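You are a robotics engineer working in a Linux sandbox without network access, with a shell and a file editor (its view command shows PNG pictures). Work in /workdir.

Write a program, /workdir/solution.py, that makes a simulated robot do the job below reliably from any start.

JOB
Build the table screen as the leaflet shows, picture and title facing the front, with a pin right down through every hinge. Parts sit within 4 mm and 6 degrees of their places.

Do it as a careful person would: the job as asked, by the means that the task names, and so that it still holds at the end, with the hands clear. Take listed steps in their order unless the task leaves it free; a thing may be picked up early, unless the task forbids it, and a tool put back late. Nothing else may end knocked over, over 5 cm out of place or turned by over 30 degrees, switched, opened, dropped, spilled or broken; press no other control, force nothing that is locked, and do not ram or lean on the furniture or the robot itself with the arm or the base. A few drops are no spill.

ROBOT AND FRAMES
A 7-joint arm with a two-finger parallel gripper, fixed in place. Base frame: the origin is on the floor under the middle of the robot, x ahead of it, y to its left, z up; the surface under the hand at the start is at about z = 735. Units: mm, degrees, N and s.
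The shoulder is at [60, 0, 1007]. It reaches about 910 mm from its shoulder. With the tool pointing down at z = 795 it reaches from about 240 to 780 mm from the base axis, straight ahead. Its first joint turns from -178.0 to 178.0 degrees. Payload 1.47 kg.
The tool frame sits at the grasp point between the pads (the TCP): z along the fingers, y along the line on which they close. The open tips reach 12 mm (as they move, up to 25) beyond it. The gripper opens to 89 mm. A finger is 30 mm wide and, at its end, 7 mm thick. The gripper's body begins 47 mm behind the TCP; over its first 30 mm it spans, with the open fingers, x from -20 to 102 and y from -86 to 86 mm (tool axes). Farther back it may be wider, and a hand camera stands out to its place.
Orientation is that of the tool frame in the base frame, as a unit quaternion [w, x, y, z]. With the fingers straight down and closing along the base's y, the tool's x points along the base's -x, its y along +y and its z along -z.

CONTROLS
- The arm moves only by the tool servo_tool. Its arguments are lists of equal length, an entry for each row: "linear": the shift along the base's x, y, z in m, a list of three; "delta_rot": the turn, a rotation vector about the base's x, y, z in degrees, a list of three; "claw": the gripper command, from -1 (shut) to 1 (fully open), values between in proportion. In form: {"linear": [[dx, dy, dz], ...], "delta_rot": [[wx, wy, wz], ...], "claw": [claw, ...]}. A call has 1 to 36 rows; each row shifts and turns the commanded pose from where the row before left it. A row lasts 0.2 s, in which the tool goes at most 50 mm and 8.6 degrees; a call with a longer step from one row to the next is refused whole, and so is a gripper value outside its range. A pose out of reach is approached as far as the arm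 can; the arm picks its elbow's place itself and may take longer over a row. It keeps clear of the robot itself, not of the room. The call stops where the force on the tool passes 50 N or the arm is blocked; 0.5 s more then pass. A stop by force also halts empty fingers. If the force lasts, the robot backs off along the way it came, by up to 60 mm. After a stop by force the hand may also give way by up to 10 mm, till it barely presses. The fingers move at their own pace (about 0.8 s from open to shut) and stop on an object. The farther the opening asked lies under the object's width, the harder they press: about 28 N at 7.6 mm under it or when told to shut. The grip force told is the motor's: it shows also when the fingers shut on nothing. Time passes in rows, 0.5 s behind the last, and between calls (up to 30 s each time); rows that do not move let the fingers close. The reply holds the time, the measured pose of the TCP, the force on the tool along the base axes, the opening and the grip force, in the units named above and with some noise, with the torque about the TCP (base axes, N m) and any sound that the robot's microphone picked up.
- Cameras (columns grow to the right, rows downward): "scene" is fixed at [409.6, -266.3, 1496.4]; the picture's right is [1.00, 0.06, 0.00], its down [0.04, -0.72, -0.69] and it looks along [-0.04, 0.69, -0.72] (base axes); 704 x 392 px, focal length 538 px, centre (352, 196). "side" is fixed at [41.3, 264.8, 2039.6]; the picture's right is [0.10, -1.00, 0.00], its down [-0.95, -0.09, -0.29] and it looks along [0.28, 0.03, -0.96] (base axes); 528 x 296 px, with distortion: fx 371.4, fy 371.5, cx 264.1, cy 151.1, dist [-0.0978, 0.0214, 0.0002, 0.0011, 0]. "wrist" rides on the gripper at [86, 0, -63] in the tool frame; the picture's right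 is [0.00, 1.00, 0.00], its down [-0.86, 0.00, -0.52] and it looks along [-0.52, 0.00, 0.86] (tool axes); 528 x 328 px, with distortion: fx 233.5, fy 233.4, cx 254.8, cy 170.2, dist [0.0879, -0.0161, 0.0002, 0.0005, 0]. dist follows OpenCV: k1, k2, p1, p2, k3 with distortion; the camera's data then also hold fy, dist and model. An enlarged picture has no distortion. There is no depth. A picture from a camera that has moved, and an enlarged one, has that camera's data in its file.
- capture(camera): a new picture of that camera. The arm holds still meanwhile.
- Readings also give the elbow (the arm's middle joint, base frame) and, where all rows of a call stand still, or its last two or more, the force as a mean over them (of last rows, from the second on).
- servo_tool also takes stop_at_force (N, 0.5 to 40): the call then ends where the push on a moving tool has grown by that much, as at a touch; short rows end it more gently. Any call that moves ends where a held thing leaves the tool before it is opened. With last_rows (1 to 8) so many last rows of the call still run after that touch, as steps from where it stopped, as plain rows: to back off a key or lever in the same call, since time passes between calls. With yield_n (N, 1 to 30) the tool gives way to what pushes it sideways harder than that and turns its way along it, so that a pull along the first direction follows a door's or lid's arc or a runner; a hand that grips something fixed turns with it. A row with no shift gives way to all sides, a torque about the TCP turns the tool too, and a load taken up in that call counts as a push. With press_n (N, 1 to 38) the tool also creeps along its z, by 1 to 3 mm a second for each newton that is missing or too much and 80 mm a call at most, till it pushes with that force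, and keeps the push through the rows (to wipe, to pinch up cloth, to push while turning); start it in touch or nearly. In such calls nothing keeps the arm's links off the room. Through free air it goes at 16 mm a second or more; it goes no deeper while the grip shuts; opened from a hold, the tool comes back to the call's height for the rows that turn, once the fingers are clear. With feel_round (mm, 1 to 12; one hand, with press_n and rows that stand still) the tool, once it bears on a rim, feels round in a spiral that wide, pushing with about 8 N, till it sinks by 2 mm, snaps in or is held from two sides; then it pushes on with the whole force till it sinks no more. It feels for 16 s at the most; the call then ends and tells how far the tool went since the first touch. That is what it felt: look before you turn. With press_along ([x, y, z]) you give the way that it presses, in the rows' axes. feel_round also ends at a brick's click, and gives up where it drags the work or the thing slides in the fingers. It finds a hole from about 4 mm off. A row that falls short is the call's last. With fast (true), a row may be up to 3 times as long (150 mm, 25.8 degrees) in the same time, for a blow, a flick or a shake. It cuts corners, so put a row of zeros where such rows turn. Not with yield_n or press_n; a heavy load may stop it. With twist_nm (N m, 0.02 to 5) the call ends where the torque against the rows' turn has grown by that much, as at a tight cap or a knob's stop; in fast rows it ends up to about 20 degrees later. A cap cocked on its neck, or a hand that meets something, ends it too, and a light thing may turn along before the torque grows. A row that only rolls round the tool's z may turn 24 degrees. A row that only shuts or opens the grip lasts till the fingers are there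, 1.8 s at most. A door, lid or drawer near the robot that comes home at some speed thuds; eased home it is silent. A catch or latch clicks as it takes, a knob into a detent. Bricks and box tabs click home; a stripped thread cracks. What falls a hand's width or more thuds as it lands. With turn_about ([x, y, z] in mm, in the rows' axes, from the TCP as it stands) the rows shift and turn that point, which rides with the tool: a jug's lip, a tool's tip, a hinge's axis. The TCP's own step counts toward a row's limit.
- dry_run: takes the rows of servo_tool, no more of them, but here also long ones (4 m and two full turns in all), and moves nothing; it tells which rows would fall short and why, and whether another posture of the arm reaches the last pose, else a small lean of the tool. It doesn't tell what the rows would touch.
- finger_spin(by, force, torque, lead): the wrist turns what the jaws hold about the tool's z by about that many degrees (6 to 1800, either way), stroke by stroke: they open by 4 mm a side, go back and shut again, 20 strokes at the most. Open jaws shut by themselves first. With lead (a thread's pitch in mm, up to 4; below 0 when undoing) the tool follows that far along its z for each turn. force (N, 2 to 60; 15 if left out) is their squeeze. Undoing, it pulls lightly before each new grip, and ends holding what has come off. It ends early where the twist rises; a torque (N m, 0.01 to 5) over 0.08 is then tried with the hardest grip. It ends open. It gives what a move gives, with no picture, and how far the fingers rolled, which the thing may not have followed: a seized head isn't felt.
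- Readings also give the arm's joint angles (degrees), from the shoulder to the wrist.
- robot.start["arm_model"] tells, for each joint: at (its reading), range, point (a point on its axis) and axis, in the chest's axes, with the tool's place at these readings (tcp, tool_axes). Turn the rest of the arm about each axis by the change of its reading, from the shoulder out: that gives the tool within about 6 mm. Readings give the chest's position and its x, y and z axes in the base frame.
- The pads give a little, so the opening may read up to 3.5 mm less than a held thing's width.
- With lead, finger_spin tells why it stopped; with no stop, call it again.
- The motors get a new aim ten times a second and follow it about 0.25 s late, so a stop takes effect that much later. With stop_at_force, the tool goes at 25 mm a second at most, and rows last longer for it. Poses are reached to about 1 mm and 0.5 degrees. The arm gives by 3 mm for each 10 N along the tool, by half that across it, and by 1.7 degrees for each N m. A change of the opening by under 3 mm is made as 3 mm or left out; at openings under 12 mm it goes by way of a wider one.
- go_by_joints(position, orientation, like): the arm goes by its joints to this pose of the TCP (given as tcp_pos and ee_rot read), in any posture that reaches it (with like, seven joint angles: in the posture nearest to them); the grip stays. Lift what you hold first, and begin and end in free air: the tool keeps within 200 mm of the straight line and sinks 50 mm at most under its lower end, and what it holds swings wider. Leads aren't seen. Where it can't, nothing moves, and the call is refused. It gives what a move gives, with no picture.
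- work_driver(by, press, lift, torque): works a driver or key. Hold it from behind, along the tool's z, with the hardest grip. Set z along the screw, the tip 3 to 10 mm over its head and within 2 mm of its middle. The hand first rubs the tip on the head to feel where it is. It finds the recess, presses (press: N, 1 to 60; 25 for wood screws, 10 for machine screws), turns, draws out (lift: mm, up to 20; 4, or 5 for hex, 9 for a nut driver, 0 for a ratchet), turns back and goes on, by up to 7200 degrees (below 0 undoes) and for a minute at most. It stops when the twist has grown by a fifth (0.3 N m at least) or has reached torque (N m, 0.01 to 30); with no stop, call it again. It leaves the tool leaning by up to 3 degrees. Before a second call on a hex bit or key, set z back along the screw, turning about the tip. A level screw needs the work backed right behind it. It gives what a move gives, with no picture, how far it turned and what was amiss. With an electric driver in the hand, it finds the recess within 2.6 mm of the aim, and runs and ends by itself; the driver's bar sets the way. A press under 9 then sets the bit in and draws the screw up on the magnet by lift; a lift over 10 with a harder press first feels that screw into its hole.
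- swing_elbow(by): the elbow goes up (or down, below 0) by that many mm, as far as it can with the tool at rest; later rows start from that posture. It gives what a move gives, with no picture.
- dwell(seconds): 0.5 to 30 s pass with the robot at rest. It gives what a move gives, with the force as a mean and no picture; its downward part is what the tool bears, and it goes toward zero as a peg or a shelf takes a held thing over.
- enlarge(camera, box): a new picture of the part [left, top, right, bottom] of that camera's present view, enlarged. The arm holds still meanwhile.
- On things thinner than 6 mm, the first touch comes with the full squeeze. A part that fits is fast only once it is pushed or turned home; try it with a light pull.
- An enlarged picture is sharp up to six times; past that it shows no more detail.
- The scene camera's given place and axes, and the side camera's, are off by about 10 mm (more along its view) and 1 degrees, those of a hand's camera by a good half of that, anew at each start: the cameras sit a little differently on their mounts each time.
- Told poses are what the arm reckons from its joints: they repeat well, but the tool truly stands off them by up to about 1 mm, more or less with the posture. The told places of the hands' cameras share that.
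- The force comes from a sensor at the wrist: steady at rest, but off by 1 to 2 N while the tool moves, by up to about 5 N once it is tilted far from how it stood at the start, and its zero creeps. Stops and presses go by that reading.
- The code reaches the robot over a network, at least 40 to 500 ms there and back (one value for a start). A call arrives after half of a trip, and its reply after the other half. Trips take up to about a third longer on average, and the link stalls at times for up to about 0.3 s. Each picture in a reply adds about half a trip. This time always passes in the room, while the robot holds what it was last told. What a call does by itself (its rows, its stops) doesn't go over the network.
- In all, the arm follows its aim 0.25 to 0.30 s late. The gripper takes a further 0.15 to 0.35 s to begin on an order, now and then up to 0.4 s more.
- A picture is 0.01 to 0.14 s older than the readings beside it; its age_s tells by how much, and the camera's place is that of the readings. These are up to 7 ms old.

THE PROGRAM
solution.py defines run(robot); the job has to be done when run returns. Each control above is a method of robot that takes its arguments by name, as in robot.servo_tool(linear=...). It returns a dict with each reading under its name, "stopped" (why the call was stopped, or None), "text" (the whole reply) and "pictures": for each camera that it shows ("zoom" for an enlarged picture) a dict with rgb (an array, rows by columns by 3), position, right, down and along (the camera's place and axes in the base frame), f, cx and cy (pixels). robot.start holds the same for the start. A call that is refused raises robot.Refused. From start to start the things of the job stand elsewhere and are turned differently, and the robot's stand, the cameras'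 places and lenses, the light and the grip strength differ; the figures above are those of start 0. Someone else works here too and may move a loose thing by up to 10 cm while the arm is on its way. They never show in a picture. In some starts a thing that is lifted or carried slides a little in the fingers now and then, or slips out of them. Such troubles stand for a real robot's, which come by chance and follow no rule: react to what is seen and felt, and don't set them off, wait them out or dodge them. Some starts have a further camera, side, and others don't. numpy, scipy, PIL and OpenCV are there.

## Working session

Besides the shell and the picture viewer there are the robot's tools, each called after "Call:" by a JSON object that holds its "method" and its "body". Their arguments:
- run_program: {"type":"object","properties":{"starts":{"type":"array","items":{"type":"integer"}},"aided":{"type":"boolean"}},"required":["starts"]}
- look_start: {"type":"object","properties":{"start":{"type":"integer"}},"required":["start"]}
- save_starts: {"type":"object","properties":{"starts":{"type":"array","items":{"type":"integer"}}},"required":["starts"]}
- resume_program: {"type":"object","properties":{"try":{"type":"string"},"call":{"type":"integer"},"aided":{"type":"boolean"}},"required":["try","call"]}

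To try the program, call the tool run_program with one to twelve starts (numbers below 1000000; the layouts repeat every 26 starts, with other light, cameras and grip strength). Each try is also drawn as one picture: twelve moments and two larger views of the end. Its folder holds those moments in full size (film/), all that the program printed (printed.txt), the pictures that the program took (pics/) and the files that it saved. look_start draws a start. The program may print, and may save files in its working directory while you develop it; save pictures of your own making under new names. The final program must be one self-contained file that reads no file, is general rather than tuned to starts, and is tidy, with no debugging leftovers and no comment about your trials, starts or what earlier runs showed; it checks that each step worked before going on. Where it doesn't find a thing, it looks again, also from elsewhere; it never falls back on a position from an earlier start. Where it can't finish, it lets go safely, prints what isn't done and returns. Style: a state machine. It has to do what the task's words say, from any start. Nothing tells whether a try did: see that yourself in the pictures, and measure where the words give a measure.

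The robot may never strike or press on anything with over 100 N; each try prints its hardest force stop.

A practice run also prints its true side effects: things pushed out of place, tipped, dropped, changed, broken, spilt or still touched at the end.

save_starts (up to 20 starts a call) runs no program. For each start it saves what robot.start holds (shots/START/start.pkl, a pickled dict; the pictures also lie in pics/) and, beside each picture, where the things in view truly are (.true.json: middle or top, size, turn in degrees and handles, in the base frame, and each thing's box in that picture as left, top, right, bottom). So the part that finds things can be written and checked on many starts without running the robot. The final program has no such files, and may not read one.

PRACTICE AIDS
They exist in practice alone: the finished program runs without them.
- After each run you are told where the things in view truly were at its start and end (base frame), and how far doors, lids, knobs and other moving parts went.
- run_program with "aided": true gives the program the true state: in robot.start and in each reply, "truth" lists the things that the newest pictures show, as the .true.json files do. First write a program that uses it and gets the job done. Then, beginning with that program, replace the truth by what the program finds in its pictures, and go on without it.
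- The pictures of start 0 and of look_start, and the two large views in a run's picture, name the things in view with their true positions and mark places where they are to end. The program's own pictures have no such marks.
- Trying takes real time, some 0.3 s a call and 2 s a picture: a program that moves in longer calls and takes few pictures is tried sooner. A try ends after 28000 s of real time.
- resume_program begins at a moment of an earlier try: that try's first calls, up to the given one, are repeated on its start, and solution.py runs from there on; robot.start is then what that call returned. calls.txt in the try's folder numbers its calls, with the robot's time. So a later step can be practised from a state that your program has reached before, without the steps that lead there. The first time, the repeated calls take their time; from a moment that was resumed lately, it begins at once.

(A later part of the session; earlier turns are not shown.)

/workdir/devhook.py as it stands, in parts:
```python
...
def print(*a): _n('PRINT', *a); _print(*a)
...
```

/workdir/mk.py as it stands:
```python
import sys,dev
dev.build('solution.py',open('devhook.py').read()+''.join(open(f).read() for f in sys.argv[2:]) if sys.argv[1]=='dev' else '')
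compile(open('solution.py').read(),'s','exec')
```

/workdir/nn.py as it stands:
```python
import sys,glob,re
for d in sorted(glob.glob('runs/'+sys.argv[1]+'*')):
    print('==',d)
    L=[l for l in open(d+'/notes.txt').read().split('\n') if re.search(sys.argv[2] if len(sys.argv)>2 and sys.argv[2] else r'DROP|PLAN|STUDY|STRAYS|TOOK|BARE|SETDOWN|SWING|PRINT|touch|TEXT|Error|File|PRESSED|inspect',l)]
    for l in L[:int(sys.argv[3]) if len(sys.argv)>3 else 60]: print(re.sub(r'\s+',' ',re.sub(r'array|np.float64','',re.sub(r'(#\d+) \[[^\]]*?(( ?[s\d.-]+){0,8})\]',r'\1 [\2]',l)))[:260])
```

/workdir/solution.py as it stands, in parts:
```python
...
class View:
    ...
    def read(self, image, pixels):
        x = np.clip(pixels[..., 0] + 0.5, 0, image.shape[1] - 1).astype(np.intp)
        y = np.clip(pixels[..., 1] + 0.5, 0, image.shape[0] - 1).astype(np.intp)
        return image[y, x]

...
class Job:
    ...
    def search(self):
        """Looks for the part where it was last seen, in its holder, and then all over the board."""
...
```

```bash
cd /workdir && cut -c1-220 runs/037_start42/notes.txt; python3 mk.py dev
```

```text
   4.6 plinth #0 [c0.91,0.47 c0.72,0.44 c0.85,0.41 s0.67 s1.25 0.98] [597.4 383.3 770.1]
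  25.6 UNTWIST [42.2, -11.6, 0.9, 113.1, 0.3, 78.4, -29.7]
  46.6 cal #10 [s0.94 1.00 s1.37 1.00 s1.13 1.00 s1.27 1.00 s1.31 1.00 s0.96 0.99 s1.23 0.99 s0.90 1.00 s1.15 1.00 s1.17 0.94] [595.5 380.5 777. ] -45.01 he [-7.   2.9 -7.   0.2  0.5  0.1]
  80.1 survey #14 []
  85.6 examine purple leaf #15 [c0.98,0.15 s0.91 0.82 s0.70 0.65] [ 248. -148.  -30.] [ 249.9 -150.2  -29.9   -0.1    0.     0.4] TRUE [ 0.1 -0.5 -0.1] tilt 0
  91.7 examine blue leaf #16 [c1.13 s1.04 0.91 s0.73 0.46] [-332.  -64.  -30.] [-330.4  -65.3  -29.9    0.     0.2    0. ] TRUE [-0.1  0.2 -0.1] tilt 0
  98.5 examine teal leaf #17 [c1.19,0.33 s1.23 0.97 s0.79 0.62] [336. -68. -30.] [335.2 -65.1 -30.    0.1   0.1  -0.3] TRUE [-0.9  0.2 -0.1] tilt 0
 104.7 examine green leaf #18 [c1.30,0.55,0.13,0.11 s1.16 0.97 s0.85 0.39] [-244.   28.  -30.] [-244.9   25.1  -29.9    0.1    0.1   -0. ] TRUE [ 0.  -0.3 -0.1] tilt 0
 108.0 examine orange leaf #19 [c1.15,0.42,0.36,0.34,0.28 s1.04 0.96 s0.67 0.43] [-252. -152.  -30.] [-249.8 -150.2  -29.8    0.1    0.    -0.1] TRUE [ 0.2  0.3 -0.2] tilt 0
 113.4 examine red leaf #20 [c1.09,0.37,0.21 s1.08 0.98 s0.88 0.70] [244.  28. -30.] [244.3  25.1 -30.1   0.1   0.2  -0.3] TRUE [ 0.3 -0.2  0.1] tilt 0
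 117.9 examine pin 1 #21 [c0.73,0.68,0.65,0.64,0.59 s0.87 0.68] [-140. -172.   52.] [-140.7 -173.    52.    -0.     0.     0. ] TRUE [ 0.7 -0.2  0. ] tilt 0
 120.7 examine pin 2 #22 [c0.68,0.65,0.64,0.59,0.49 s0.88 0.71] [  12. -172.   52.] [  12.3 -173.2   52.    -0.     0.     0. ] TRUE [-0.3  0.6 -0. ] tilt 0
 122.8 examine pin 3 #23 [c0.65,0.64,0.59,0.49,0.45 s0.86 0.76] [ -64. -172.   52.] [ -64.4 -172.6   52.     0.     0.     0. ] TRUE [ 0.7 -0.7 -0. ] tilt 0
 124.7 examine pin 4 #24 [c0.64,0.59,0.49,0.45,0.43 s0.88 0.67] [ -28. -172.   52.] [ -26.1 -172.7   52.     0.     0.     0. ] TRUE [ 0.6 -0.6 -0. ] tilt 0
 126.9 examine pin 5 #25 [c0.59,0.49,0.45,0.43,0.43 s0.87 0.69] [-104. -172.   52.] [-102.1 -172.8   52.    -0.     0.     0. ] TRUE [ 0.3 -0.4 -0. ] tilt 0
 132.9 examine title plate #26 [c0.84,0.84,0.66,0.50,0.42 s0.00 0.00 s0.00 0.00] [328. 100. -30.] None 
 139.6 examine title plate #27 [s1.29 0.99 s1.03 0.95] [ 124. -164.  -30.] [ 124.6 -165.   -30.     0.5    0.    -0. ] TRUE [ 0.5 -0.4 -0.4] tilt 0
 139.6 PLAN 45.8 q [-0.  -1.9 85.1] tilt 15 -> 15 [-126.9   12.   -12. ]  short 0.0 cost 5
 148.1    SWING tilt 15 roll -40 [2.6, 17.4, 3.7, 82.6, 9.1, 68.7, -41.8]
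 172.3    SWING tilt 15 roll 29 [50.2, 26.7, -2.0, 69.3, -6.2, 70.7, 29.8]
 179.6    BARE #28 [0.94 0.77 0.77 0.58] slid [-0.4  0.6 -1.   1.1  0.2  0. ] TRUE [ 0.2 -1.2 -1.2] tilt 2
 198.4 UNTWIST [45.9, -11.7, 0.6, 113.3, 0.2, 78.3, 32.6]
 198.4 SETDOWN purple leaf [-126.9   12.   -12. ] 0
 216.6 STUDY purple leaf #31 [s1.04 s1.08 s1.09 0.80 s0.90 0.55 s0.88 0.55 s0.83 0.59] [-126.9   12.    50. ] (array([-127.2,   11.9,   50.2]), 0.3, array([0., 0., 1.]), array([ 0.4,  0.9, -0. ])) TRUE [-0.2  0.5 -0.2] t
 230.5 examine blue leaf #32 [c s1.14 0.91 s0.78 0.55] [-330.4  -65.3  -29.9] [-329.9  -65.2  -29.7    0.     0.1    0. ] TRUE [-0.5  0.1 -0.3] tilt 0
 254.6    measure #33 [0.84 0.84 0.84 0.84 0.20 0.31 0.22 0.16 0.17 0.20 0.84 0.83 0.84 0.38 0.44 0.34 0.31 0.19 0.17 0.18 1.00] slid [ 0.1  0.1 -1.   0.1 -0.1 -0. ] seat [ 0.1  0.1 -0. ] TRUE [-0.4  0.   0.8] tilt 0
 272.5    seen blue leaf #34 [0.89 0.42 0.25] 1.4 [ 0.4 -0.2  1.1  0.1  0.4 -0. ] TRUE [-1.1  0.3 -1.2] tilt 0
 275.1 PRINT Not done: teal leaf, green leaf, orange leaf, red leaf, pin 1, pin 2, pin 3, pin 4, pin 5, title plate
```

Call:
{"method": "run_program", "body": {"starts": [68,94,120,43,44,47], "aided": true}}

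```text
start 68: the program ran to its end; ended at 797 s after 355 calls; force stops 0; side effects: none; picture: runs/038_start68/film.png
truly, at the start (base frame, mm): purple screen leaf middle [669.0, 94.0, 803.0], turned -45.0 degrees; blue screen leaf middle [316.0, 568.0, 803.0], turned -45.0 degrees; teal screen leaf middle [786.0, 98.0, 803.0], turned -45.0 degrees; green screen leaf middle [440.0, 571.0, 803.0], turned -45.0 degrees; orange screen leaf middle [313.0, 451.0, 803.0], turned -45.0 degrees; red screen leaf middle [783.0, 228.0, 803.0], turned -45.0 degrees; hinge pin middle [374.0, 357.0, 797.0], turned -45.0 degrees; hinge pin middle [401.0, 330.0, 797.0], turned -45.0 degrees; hinge pin middle [428.0, 303.0, 797.0], turned -45.0 degrees; hinge pin middle [455.0, 276.0, 797.0], turned -45.0 degrees; hinge pin middle [482.0, 250.0, 797.0], turned -45.0 degrees; title plate middle [567.0, 175.0, 759.0], turned -45.0 degrees; screen board middle [556.0, 342.0, 782.0], turned -45.0 degrees
truly, at the end (base frame, mm): purple screen leaf middle [516.0, 474.0, 821.0], turned -70.0 degrees; blue screen leaf middle [550.0, 443.0, 821.0], turned -20.0 degrees; teal screen leaf middle [586.0, 407.0, 821.0], turned -70.0 degrees; green screen leaf middle [622.0, 371.0, 821.0], turned -19.0 degrees; orange screen leaf middle [658.0, 336.0, 821.0], turned -70.0 degrees; red screen leaf middle [689.0, 301.0, 821.0], turned -20.0 degrees; hinge pin middle [524.0, 453.0, 845.0], turned -44.0 degrees; hinge pin middle [577.0, 434.0, 845.0], turned -45.0 degrees; hinge pin middle [667.0, 310.0, 845.0], turned -46.0 degrees; hinge pin middle [596.0, 380.0, 845.0], turned -44.0 degrees; hinge pin middle [648.0, 361.0, 845.0], turned -44.0 degrees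; title plate middle [572.0, 357.0, 777.0], turned -45.0 degrees; slate plinth middle [595.0, 381.0, 762.0], turned -45.0 degrees; screen board middle [557.0, 342.0, 782.0], turned -45.0 degrees; screen leaflet middle [774.0, 550.0, 868.0], turned -44.0 degrees
The screen is built.

start 94: the program ran to its end; ended at 858 s after 357 calls; force stops 0; side effects: none; picture: runs/038_start94/film.png
truly, at the start (base frame, mm): purple screen leaf middle [669.0, 94.0, 803.0], turned -45.0 degrees; blue screen leaf middle [316.0, 568.0, 803.0], turned -45.0 degrees; teal screen leaf middle [786.0, 98.0, 803.0], turned -45.0 degrees; green screen leaf middle [440.0, 571.0, 803.0], turned -45.0 degrees; orange screen leaf middle [313.0, 451.0, 803.0], turned -45.0 degrees; red screen leaf middle [783.0, 228.0, 803.0], turned -45.0 degrees; hinge pin middle [374.0, 357.0, 797.0], turned -45.0 degrees; hinge pin middle [401.0, 330.0, 797.0], turned -45.0 degrees; hinge pin middle [428.0, 303.0, 797.0], turned -45.0 degrees; hinge pin middle [455.0, 276.0, 797.0], turned -45.0 degrees; hinge pin middle [482.0, 250.0, 797.0], turned -45.0 degrees; title plate middle [567.0, 175.0, 759.0], turned -45.0 degrees
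truly, at the end (base frame, mm): purple screen leaf middle [516.0, 475.0, 821.0], turned -69.0 degrees; blue screen leaf middle [550.0, 443.0, 821.0], turned -21.0 degrees; teal screen leaf middle [586.0, 407.0, 821.0], turned -70.0 degrees; green screen leaf middle [622.0, 371.0, 821.0], turned -19.0 degrees; orange screen leaf middle [658.0, 336.0, 821.0], turned -70.0 degrees; red screen leaf middle [689.0, 301.0, 821.0], turned -20.0 degrees; hinge pin middle [524.0, 452.0, 845.0], turned -46.0 degrees; hinge pin middle [667.0, 310.0, 845.0], turned -45.0 degrees; hinge pin middle [576.0, 433.0, 845.0], turned -44.0 degrees; hinge pin middle [648.0, 362.0, 845.0], turned -44.0 degrees; hinge pin middle [596.0, 380.0, 845.0], turned -44.0 degrees; title plate middle [572.0, 357.0, 777.0], turned -45.0 degrees; slate plinth middle [595.0, 380.0, 762.0], turned -45.0 degrees; screen board middle [556.0, 342.0, 782.0], turned -45.0 degrees; screen leaflet middle [774.0, 550.0, 868.0], turned -44.0 degrees
The screen is built.

start 120: the program ran to its end; ended at 819 s after 359 calls; force stops 0; side effects: none; picture: runs/038_start120/film.png
truly, at the start (base frame, mm): purple screen leaf middle [669.0, 94.0, 803.0], turned -45.0 degrees; blue screen leaf middle [316.0, 568.0, 803.0], turned -45.0 degrees; teal screen leaf middle [786.0, 98.0, 803.0], turned -45.0 degrees; green screen leaf middle [440.0, 571.0, 803.0], turned -45.0 degrees; orange screen leaf middle [313.0, 451.0, 803.0], turned -45.0 degrees; red screen leaf middle [783.0, 228.0, 803.0], turned -45.0 degrees; hinge pin middle [374.0, 357.0, 797.0], turned -45.0 degrees; hinge pin middle [401.0, 330.0, 797.0], turned -45.0 degrees; hinge pin middle [428.0, 303.0, 797.0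], turned -45.0 degrees; hinge pin middle [455.0, 276.0, 797.0], turned -45.0 degrees; hinge pin middle [482.0, 250.0, 797.0], turned -45.0 degrees; title plate middle [567.0, 175.0, 759.0], turned -45.0 degrees
truly, at the end (base frame, mm): purple screen leaf middle [515.0, 475.0, 821.0], turned -70.0 degrees; blue screen leaf middle [550.0, 443.0, 821.0], turned -20.0 degrees; teal screen leaf middle [586.0, 407.0, 821.0], turned -70.0 degrees; green screen leaf middle [622.0, 371.0, 821.0], turned -19.0 degrees; orange screen leaf middle [658.0, 335.0, 821.0], turned -69.0 degrees; red screen leaf middle [690.0, 301.0, 821.0], turned -20.0 degrees; hinge pin middle [577.0, 433.0, 845.0], turned -44.0 degrees; hinge pin middle [649.0, 362.0, 845.0], turned -47.0 degrees; hinge pin middle [524.0, 453.0, 845.0], turned -45.0 degrees; hinge pin middle [667.0, 309.0, 845.0], turned -45.0 degrees; hinge pin middle [595.0, 380.0, 845.0], turned -37.0 degrees; title plate middle [572.0, 357.0, 777.0], turned -45.0 degrees; slate plinth middle [595.0, 380.0, 762.0], turned -45.0 degrees; screen board middle [557.0, 342.0, 782.0], turned -45.0 degrees; screen leaflet middle [774.0, 550.0, 868.0], turned -44.0 degrees
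The screen is built.

start 43: the program ran to its end; ended at 760 s after 311 calls; force stops 0; side effects: none; picture: runs/038_start43/film.png
truly, at the start (base frame, mm): purple screen leaf middle [599.0, 165.0, 803.0], turned -45.0 degrees; blue screen leaf middle [245.0, 639.0, 803.0], turned -45.0 degrees; teal screen leaf middle [716.0, 168.0, 803.0], turned -45.0 degrees; green screen leaf middle [369.0, 642.0, 803.0], turned -45.0 degrees; orange screen leaf middle [242.0, 522.0, 803.0], turned -45.0 degrees; red screen leaf middle [712.0, 299.0, 803.0], turned -45.0 degrees; hinge pin middle [303.0, 428.0, 797.0], turned -45.0 degrees; hinge pin middle [330.0, 401.0, 797.0], turned -45.0 degrees; hinge pin middle [357.0, 374.0, 797.0], turned -45.0 degrees; hinge pin middle [384.0, 347.0, 797.0], turned -45.0 degrees; hinge pin middle [411.0, 320.0, 797.0], turned -45.0 degrees; title plate middle [496.0, 246.0, 759.0], turned -45.0 degrees; screen board middle [486.0, 412.0, 782.0], turned -45.0 degrees; slate plinth middle [525.0, 451.0, 762.0], turned -45.0 degrees
truly, at the end (base frame, mm): purple screen leaf middle [445.0, 545.0, 821.0], turned -70.0 degrees; blue screen leaf middle [480.0, 513.0, 821.0], turned -20.0 degrees; teal screen leaf middle [515.0, 477.0, 821.0], turned -69.0 degrees; green screen leaf middle [551.0, 442.0, 821.0], turned -20.0 degrees; orange screen leaf middle [587.0, 406.0, 821.0], turned -69.0 degrees; red screen leaf middle [619.0, 371.0, 821.0], turned -20.0 degrees; hinge pin middle [525.0, 451.0, 845.0], turned -44.0 degrees; hinge pin middle [453.0, 523.0, 845.0], turned -45.0 degrees; hinge pin middle [577.0, 432.0, 845.0], turned -45.0 degrees; hinge pin middle [597.0, 379.0, 845.0],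 turned -45.0 degrees; hinge pin middle [505.0, 504.0, 845.0], turned -39.0 degrees; title plate middle [502.0, 428.0, 777.0], turned -45.0 degrees; slate plinth middle [525.0, 451.0, 762.0], turned -45.0 degrees; screen board middle [486.0, 412.0, 782.0], turned -45.0 degrees; screen leaflet middle [677.0, 660.0, 868.0], turned -36.0 degrees
The screen is built.

start 44: the program ran to its end; ended at 700 s after 320 calls; force stops 0; side effects: none; picture: runs/038_start44/film.png
truly, at the start (base frame, mm): purple screen leaf middle [634.0, -12.0, 803.0], turned -45.0 degrees; blue screen leaf middle [281.0, 462.0, 803.0], turned -45.0 degrees; teal screen leaf middle [751.0, -8.0, 803.0], turned -45.0 degrees; green screen leaf middle [404.0, 465.0, 803.0], turned -45.0 degrees; orange screen leaf middle [277.0, 345.0, 803.0], turned -45.0 degrees; red screen leaf middle [748.0, 122.0, 803.0], turned -45.0 degrees; hinge pin middle [339.0, 251.0, 797.0], turned -45.0 degrees; hinge pin middle [366.0, 224.0, 797.0], turned -45.0 degrees; hinge pin middle [392.0, 197.0, 797.0], turned -45.0 degrees; hinge pin middle [419.0, 170.0, 797.0], turned -45.0 degrees; hinge pin middle [446.0, 144.0, 797.0], turned -45.0 degrees; title plate middle [532.0, 69.0, 759.0], turned -45.0 degrees
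truly, at the end (base frame, mm): purple screen leaf middle [481.0, 368.0, 821.0], turned -70.0 degrees; blue screen leaf middle [515.0, 337.0, 821.0], turned -20.0 degrees; teal screen leaf middle [551.0, 301.0, 821.0], turned -69.0 degrees; green screen leaf middle [587.0, 265.0, 821.0], turned -20.0 degrees; orange screen leaf middle [623.0, 229.0, 821.0], turned -70.0 degrees; red screen leaf middle [654.0, 195.0, 821.0], turned -20.0 degrees; hinge pin middle [541.0, 327.0, 845.0], turned -44.0 degrees; hinge pin middle [613.0, 255.0, 845.0], turned -32.0 degrees; hinge pin middle [561.0, 274.0, 845.0], turned -45.0 degrees; hinge pin middle [633.0, 203.0, 845.0], turned -59.0 degrees; hinge pin middle [489.0, 346.0, 845.0], turned -45.0 degrees; title plate middle [537.0, 251.0, 777.0], turned -45.0 degrees; slate plinth middle [560.0, 274.0, 762.0], turned -45.0 degrees; screen board middle [521.0, 235.0, 782.0], turned -45.0 degrees; screen leaflet middle [693.0, 489.0, 868.0], turned -43.0 degrees; yellow duster middle [962.0, 194.0, 751.0], its own corners [[1000.0, 195.0, 736.0], [994.0, 267.0, 744.0], [977.0, 234.0, 762.0], [966.0, 73.0, 736.0]], 30% lying open
The screen is built.

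start 47: the program ran to its end; ended at 790 s after 334 calls; force stops 0; side effects: none; picture: runs/038_start47/film.png
truly, at the start (base frame, mm): purple screen leaf middle [599.0, 24.0, 803.0], turned -45.0 degrees; blue screen leaf middle [245.0, 497.0, 803.0], turned -45.0 degrees; teal screen leaf middle [716.0, 27.0, 803.0], turned -45.0 degrees; green screen leaf middle [369.0, 501.0, 803.0], turned -45.0 degrees; orange screen leaf middle [242.0, 380.0, 803.0], turned -45.0 degrees; red screen leaf middle [712.0, 157.0, 803.0], turned -45.0 degrees; hinge pin middle [303.0, 286.0, 797.0], turned -45.0 degrees; hinge pin middle [330.0, 260.0, 797.0], turned -45.0 degrees; hinge pin middle [357.0, 233.0, 797.0], turned -45.0 degrees; hinge pin middle [384.0, 206.0, 797.0], turned -45.0 degrees; hinge pin middle [411.0, 179.0, 797.0], turned -45.0 degrees; title plate middle [496.0, 105.0, 759.0], turned -45.0 degrees; screen board middle [486.0, 271.0, 782.0], turned -45.0 degrees; slate plinth middle [525.0, 310.0, 762.0], turned -45.0 degrees
truly, at the end (base frame, mm): purple screen leaf middle [445.0, 404.0, 821.0], turned -70.0 degrees; blue screen leaf middle [480.0, 372.0, 821.0], turned -20.0 degrees; teal screen leaf middle [516.0, 336.0, 821.0], turned -70.0 degrees; green screen leaf middle [551.0, 300.0, 821.0], turned -19.0 degrees; orange screen leaf middle [587.0, 264.0, 821.0], turned -70.0 degrees; red screen leaf middle [619.0, 230.0, 821.0], turned -20.0 degrees; hinge pin middle [454.0, 381.0, 845.0], turned -45.0 degrees; hinge pin middle [578.0, 290.0, 845.0], turned -45.0 degrees; hinge pin middle [597.0, 238.0, 845.0], turned -30.0 degrees; hinge pin middle [526.0, 309.0, 845.0], turned -45.0 degrees; hinge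 pin middle [506.0, 362.0, 845.0], turned -44.0 degrees; title plate middle [501.0, 286.0, 777.0], turned -45.0 degrees; slate plinth middle [525.0, 310.0, 762.0], turned -45.0 degrees; screen leaflet middle [683.0, 492.0, 868.0], turned -43.0 degrees; screen board middle [486.0, 271.0, 782.0], turned -45.0 degrees
carry: stopped in row 6: the held thing left the tool; the commanded pose is now the measured one
The screen is built.
```

```bash
cd /workdir && python3 summ.py 038 | grep -v "UNTWIST\|survey\|inspect" | cut -c1-170; python3 - <<'EOF'
import cv2,glob,numpy as np
ims=[]
for s in (43,68):
    f=sorted(glob.glob(f'/workdir/runs/038_start{s}/film/*.png')); a,b=cv2.imread(f[0]),cv2.imread(f[-1])
    ims.append(np.hstack([b,np.clip(cv2.absdiff(a,b).astype(int)*3,0,255).astype(np.uint8)]))
cv2.imwrite('/workdir/tmp/a.png',np.vstack(ims)); print(ims[0].shape)
EOF
python3 nn.py 038 'measure.*' 1 | head -5; for s in 68 94 120 43; do grep "measure" runs/038_start$s/notes.txt | tail -6 | head -5 | sed 's/.*#[0-9]* //' | cut -c1-150; done
```

```text
== runs/038_start120
 109.0 measure #16 slid [-0.2 -0. -4. 0.1 0.1 -0.1] seat [-0.2 0.1 -0. ] TRUE [-0.6 0.2 0.6] tilt 0
 115.9 touch at [-0.4 0.6 9.6] aim [-0.2 0.5 12.7]
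 119.3 measure #17 slid [-0.5 -0.1 -4.7 0.1 0.2 -0.2] seat [-0.4 -0. -0. ] TRUE [-0.3 0.2 0.6] tilt 0
 340.0 PLAN 54.8 q [-4.5 -1.5 83.7] tilt 15 -> 15 [-250.1 -150.5 -29.8] short 0.0 cost 5
 346.2 SWING tilt 15 roll 150 [23.2, 40.1, -16.8, 49.2, 19.3, 79.5, 145.3]
 371.1 SWING tilt 15 roll 14 [54.5, 22.6, 5.4, 69.7, 2.0, 102.6, 15.1]
 378.7 BARE #38 slid [-0.3 -0.9 -6.4 0. 0.1 -0. ] TRUE [0.4 0.1 1.2] tilt 0
 395.7 SETDOWN red leaf [-250.1 -150.5 -29.8] 0
 413.9 STUDY red leaf #41 [-250.1 -150.5 32.2] (array([-250. , -150.5, 32.1]), 0.2, array([0., 0., 1.]), array([-0., -1., 0.])) TRUE [ 0.2 -0.7 0.3] tilt 0
 795.6 measure #75 slid [-0.3 -0.4 -0. 2.4 -0.1 0. ] seat [0. 0. 0.] TRUE [ 0.3 -0.2 0.7] tilt 0
== runs/038_start43
 353.6 measure #31 slid [ 3.7 -0.4 -1.5 0. -0.9 -0.2] seat [ 0.6 -0.3 -0. ] TRUE [-1.4 1.1 -0.9] tilt 2
 522.5 measure #46 slid [-1. -0.6 -2.5 -0.1 -0. 0. ] seat [-0.4 0. -0.1] TRUE [1.6 1.6 3.1] tilt 0
 703.0 examine title plate #63 [c0.83,0.78,0.66,0.52,0.44 s0.00 0.00 s0.00 0.00] [328. 100. -30.] None 
 735.5 measure #65 slid [-0.7 0.5 -0.3 2.3 0.3 -0.2] seat [0. 0. 0.] TRUE [0.2 1.2 1.2] tilt 0
== runs/038_start44
 123.5 seen purple leaf #17 2.9 [ 0.3 -0.6 0.5 2.1 0.1 0.4] TRUE [ 0.5 0.5 -0.5] tilt 2
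 135.9 STRAIGHTENED purple leaf
 262.8 touch at [0.1 0.8 5.6] aim [0.1 0.8 8.6]
 570.8 examine pin 5 #56 [c0.61,0.61,0.48,0.45,0.44 s0.00 0.00] [ 0. -60. 52.] None 
 648.8 examine title plate #65 [c0.84,0.78,0.67,0.47,0.47 s0.00 0.00 s0.00 0.00] [332. 100. -30.] None 
 678.3 measure #67 slid [-0.1 -0.1 0.4 2.3 -0.1 0.1] seat [0. 0. 0.] TRUE [ 0.8 -0.9 -0.8] tilt 0
== runs/038_start47
 670.4 examine title plate #63 [c0.87,0.79,0.67,0.45,0.45 s0.20 0.00 s0.06 0.00] [328. 100. -30.] None 
 692.2 TEXT ['stopped in row 6: the held thing left the tool; the commanded pose is now the measured one'] [-3.0, -6.4, 13.7, 141.4, 17.9, 33.5, 132.2]
 692.2 PRINT carry: stopped in row 6: the held thing left the tool; the commanded pose is now the measured one
 706.0 SIGHT #65 [ 0.2 0.4 -0. 0. -0. 0.1]
 711.4 seen title plate #66 None None 
 728.5 STUDY title plate #69 [ 124.4 -165.3 -18. ] None 
 765.7 measure #71 slid [ 0. 0. -0.4 2.1 0. 0.2] seat [0. 0. 0.] TRUE [0.2 0.8 0.2] tilt 0
== runs/038_start68
 317.0 examine title plate #36 [c0.86,0.84,0.65,0.50,0.48 s0.00 0.00 s0.00 0.00] [340. 100. -30.] None 
 323.7 PLAN 54.8 q [-4.5 -1.5 83.7] tilt 15 -> 15 [-249.8 -150.3 -29.7] short 0.0 cost 5
 329.7 SWING tilt 15 roll 151 [23.7, 40.4, -17.7, 48.5, 19.6, 80.2, 145.4]
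 354.1 SWING tilt 15 roll 14 [56.4, 22.0, 2.7, 70.3, 2.7, 102.0, 14.4]
 361.7 BARE #38 slid [ 0. 0.2 -1.6 0. -0. 0. ] TRUE [-0.4 -0.2 0.8] tilt 1
 379.0 SETDOWN red leaf [-249.8 -150.3 -29.7] 0
 396.8 STUDY red leaf #41 [-249.8 -150.3 32.3] (array([-249.8, -149.8, 32.2]), 0.2, array([0., 0., 1.]), array([ 0., -1., 0.])) TRUE [ 0.1 -0.2 0.3] tilt 0
 775.5 measure #75 slid [-0.2 -0.4 0.7 2.3 -0.1 0.1] seat [0. 0. 0.] TRUE [0.7 0.3 0.2] tilt 0
== runs/038_start94
 339.5 examine pin 5 #35 [c0.59,0.59,0.45,0.44,0.37 s0.00 0.09] [ 0. -60. 52.] None 
 348.5 examine title plate #37 [c0.85,0.83,0.65,0.49,0.45 s0.00 0.00 s0.00 0.00] [328. 100. -30.] None 
 355.1 PLAN 54.8 q [-4.5 -1.5 83.7] tilt 15 -> 15 [-249.7 -150.5 -29.8] short 0.0 cost 5
 361.8 SWING tilt 15 roll 150 [24.7, 41.1, -20.7, 47.9, 22.0, 80.8, 144.5]
 387.3 SWING tilt 15 roll 14 [54.9, 22.3, 4.9, 70.0, 2.0, 102.4, 14.8]
 395.2 BARE #39 slid [-0.2 0.4 -0.9 0.2 -0. -0. ] TRUE [0.6 0.3 0. ] tilt 0
 413.9 SETDOWN red leaf [-249.7 -150.5 -29.8] 0
 432.4 STUDY red leaf #42 [-249.7 -150.5 32.2] (array([-249.3, -143.7, 31.7]), 6.5, array([0. , 0.1, 1. ]), array([-0. , -1. , 0.1])) TRUE [ 0.4 -0.3 0.3] tilt 6
 834.3 measure #76 slid [-0.4 -0.3 0. 2.2 0.1 -0.1] seat [0. 0. 0.] TRUE [ 0.4 0.8 -0.1] tilt 0
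(400, 1280, 3)
== runs/038_start120
 109.0 measure #16 [ 0.85 0.41 0.29 0.29 0.49 0.26 0.25 0.97] slid [-0.2 -0. -4. 0.1 0.1 -0.1] seat [-0.2 0.1 -0. ] TRUE [-0.6 0.2 0.6] tilt 0
== runs/038_start43
 114.4 measure #16 [ 0.54 0.31 0.34 0.25 0.26 0.22 0.15 0.97] slid [-0.1 -0.5 -1. 0.1 0. -0.2] seat [ 0.6 -0.3 -0. ] TRUE [-0.5 0.9 3.2] tilt 0
== runs/038_start44
[1.00 1.00 0.40 0.27 0.90] slid [ 0.2 -0.2 -0.1 -0.  -0.1 -0. ] seat [ 0.3 -0.3  0. ] TRUE [-0.2  0.4  0.1] tilt 0
[1.00 0.98 0.95 0.25 0.71] slid [ 0.2  0.1 -0.4 -0.  -0.   0. ] seat [-0.1  0.5  0.3] TRUE [-0.4  0.2  0.5] tilt 1
[0.92 0.92 0.36 0.28 0.84] slid [-0.1 -0.2  0.1 -0.1 -0.2 -0. ] seat [-0.6  0.  -0.5] TRUE [ 0.3  0.7 -0.5] tilt 0
[0.98 1.00 0.98 0.17 0.65] slid [ 0.2 -0.4 -0.3 -0.1  0.  -0.1] seat [-0.   1.2  0.8] TRUE [-0.3  1.   0.3] tilt 1
[1.00 1.00 1.00 0.23 0.92] slid [ 0.2  0.  -0.3  0.  -0.   0.1] seat [-0.5  0.8  1.2] TRUE [-0.7 -0.2  0. ] tilt 0
[0.98 0.98 0.30 0.34 0.90] slid [-0.1 -0.5 -0.4  0.1 -0.  -0.1] seat [-0.3 -0.  -0.9] TRUE [-0.4  1.  -0.1] tilt 1
[0.86 0.89 0.89 0.27 0.77] slid [ 0.5 -0.1 -0.1  0.1  0.1 -0. ] seat [0.4 0.2 0. ] TRUE [-0.9  0.4  0. ] tilt 0
[0.98 0.98 0.40 0.48 0.87] slid [ 0.2 -0.5 -0.1  0.2 -0.1 -0. ] seat [ 0.2 -0.  -0.5] TRUE [ 0.4  1.  -0.2] tilt 0
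[0.93 0.96 0.89 0.28 0.65] slid [ 0.5 -0.   0.   0.   0.1 -0.1] seat [-0.3  1.1  0.5] TRUE [-0.7  0.6 -0.2] tilt 1
[0.96 0.96 0.96 0.24 0.88] slid [ 0.5  0.1 -0.4  0.1  0.  -0. ] seat [-0.4  0.6  0.8] TRUE [-1.5  0.4  0.2] tilt 0
[0.93 0.93 0.39 0.36 0.90] slid [-0.6 -0.4 -0.5  0.1  0.  -0.1] seat [-0.5  0.2  0.1] TRUE [ 0.5 -0.   0.5] tilt 0
[0.93 0.95 0.93 0.30 0.73] slid [ 0.4  0.3 -0.8  0.1  0.2 -0.1] seat [0.  0.3 0.3] TRUE [-0.4 -0.3  0.1] tilt 0
[1.00 1.00 0.33 0.40 0.93] slid [-0.2 -0.4 -0.4  0.2  0.  -0.1] seat [ 0.2 -0.2  0.1] TRUE [0.2 0.1 0.8] tilt 0
[0.98 0.98 0.95 0.27 0.68] slid [ 0.4 -0.1 -0.5  0.1  0.2 -0. ] seat [-0.3  0.7  0.5] TRUE [-0.2 -0.1  0.6] tilt 0
[0.84 0.84 0.86 0.38 0.91] slid [ 0.4  0.6 -0.3  0.1  0.2  0. ] seat [-0.   0.8  0.9] TRUE [-0.2  0.2  0.5] tilt 1
[1.00 1.00 1.00 0.28 0.93] slid [-0.  -0.6 -2.  -0.   0.  -0.1] seat [ 0.6 -0.2 -0.1] TRUE [1.  1.  2.7] tilt 0
[0.98 0.98 0.98 0.25 0.72] slid [ 0.7 -0.4 -1.8  0.   0.  -0.1] seat [ 0.   0.5 -0.7] TRUE [1.2 1.2 2.9] tilt 1
[0.98 0.98 0.98 0.42 0.91] slid [-1.  -0.6 -2.5 -0.1 -0.   0. ] seat [-0.4  0.  -0.1] TRUE [1.6 1.6 3.1] tilt 0
[0.98 0.98 0.23 0.28 0.67] slid [ 0.7 -0.5 -1.  -0.  -0.  -0.1] seat [-0.   0.4 -0.2] TRUE [0.2 1.4 2.9] tilt 1
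[0.93 0.93 0.93 0.35 0.89] slid [ 0.3 -0.7 -1.4 -0.1 -0.  -0.2] seat [ 0.8 -0.2  1. ] TRUE [1.7 1.3 2.2] tilt 1
```

View /workdir/tmp/a.png

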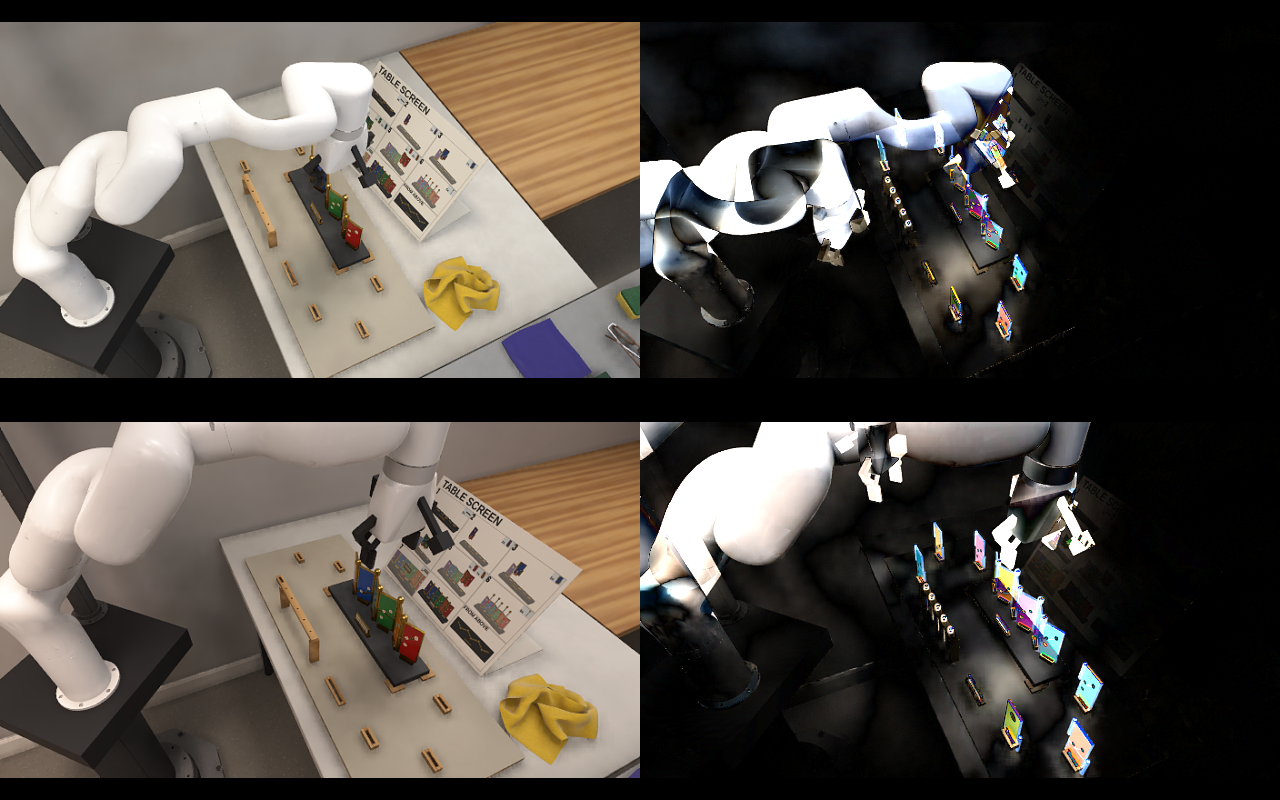

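```bash
cd /workdir && python3 mk.py final && cp solution.py final_v3.py && rm -rf src_v3 && cp -r src src_v3 && wc -l solution.py && awk 'length>120' solution.py | wc -l && python3 - <<'EOF'
import re,ast,collections
s=open('/workdir/solution.py').read(); t=ast.parse(s)
words=collections.Counter(re.findall(r'[A-Za-z_]\w*',s))
defs=[n.name for n in ast.walk(t) if isinstance(n,(ast.FunctionDef,ast.ClassDef))]+[x.id for n in ast.walk(t) if isinstance(n,ast.Assign) for y in n.targets for x in ast.walk(y) if isinstance(x,ast.Name)]
print('unused',sorted({d for d in defs if words[d]<2}))
print([l for l in s.split('\n') if re.search(r'open\(|pickle|truth|imwrite|start \d|trial|debug',l)])
EOF
head -30 solution.py
```

```text
1500 solution.py
0
unused ['__call__', '__matmul__']
[]
"""Builds the table screen: six leaves into the plinth, five hinge pins, the title plate.

Lengths are in mm and angles in degrees.  Every part has a frame with x along its width,
y toward its back and z up.  The hand camera is calibrated on the plinth, and all places
come from fitting the parts' shapes to its pictures.
"""
from dataclasses import dataclass

import cv2
import numpy as np
from scipy.optimize import least_squares
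from scipy.spatial.transform import Rotation

EX, EY, EZ = np.eye(3)


# ---------------------------------------------------------------- geometry

def turn(vector):
    return Rotation.from_rotvec(np.asarray(vector, float), degrees=True).as_matrix()


def turn_vector(matrix):
    return Rotation.from_matrix(matrix).as_rotvec(degrees=True)


def unit(v):
    return v / np.maximum(np.linalg.norm(v, axis=-1, keepdims=True), 1e-9)
```

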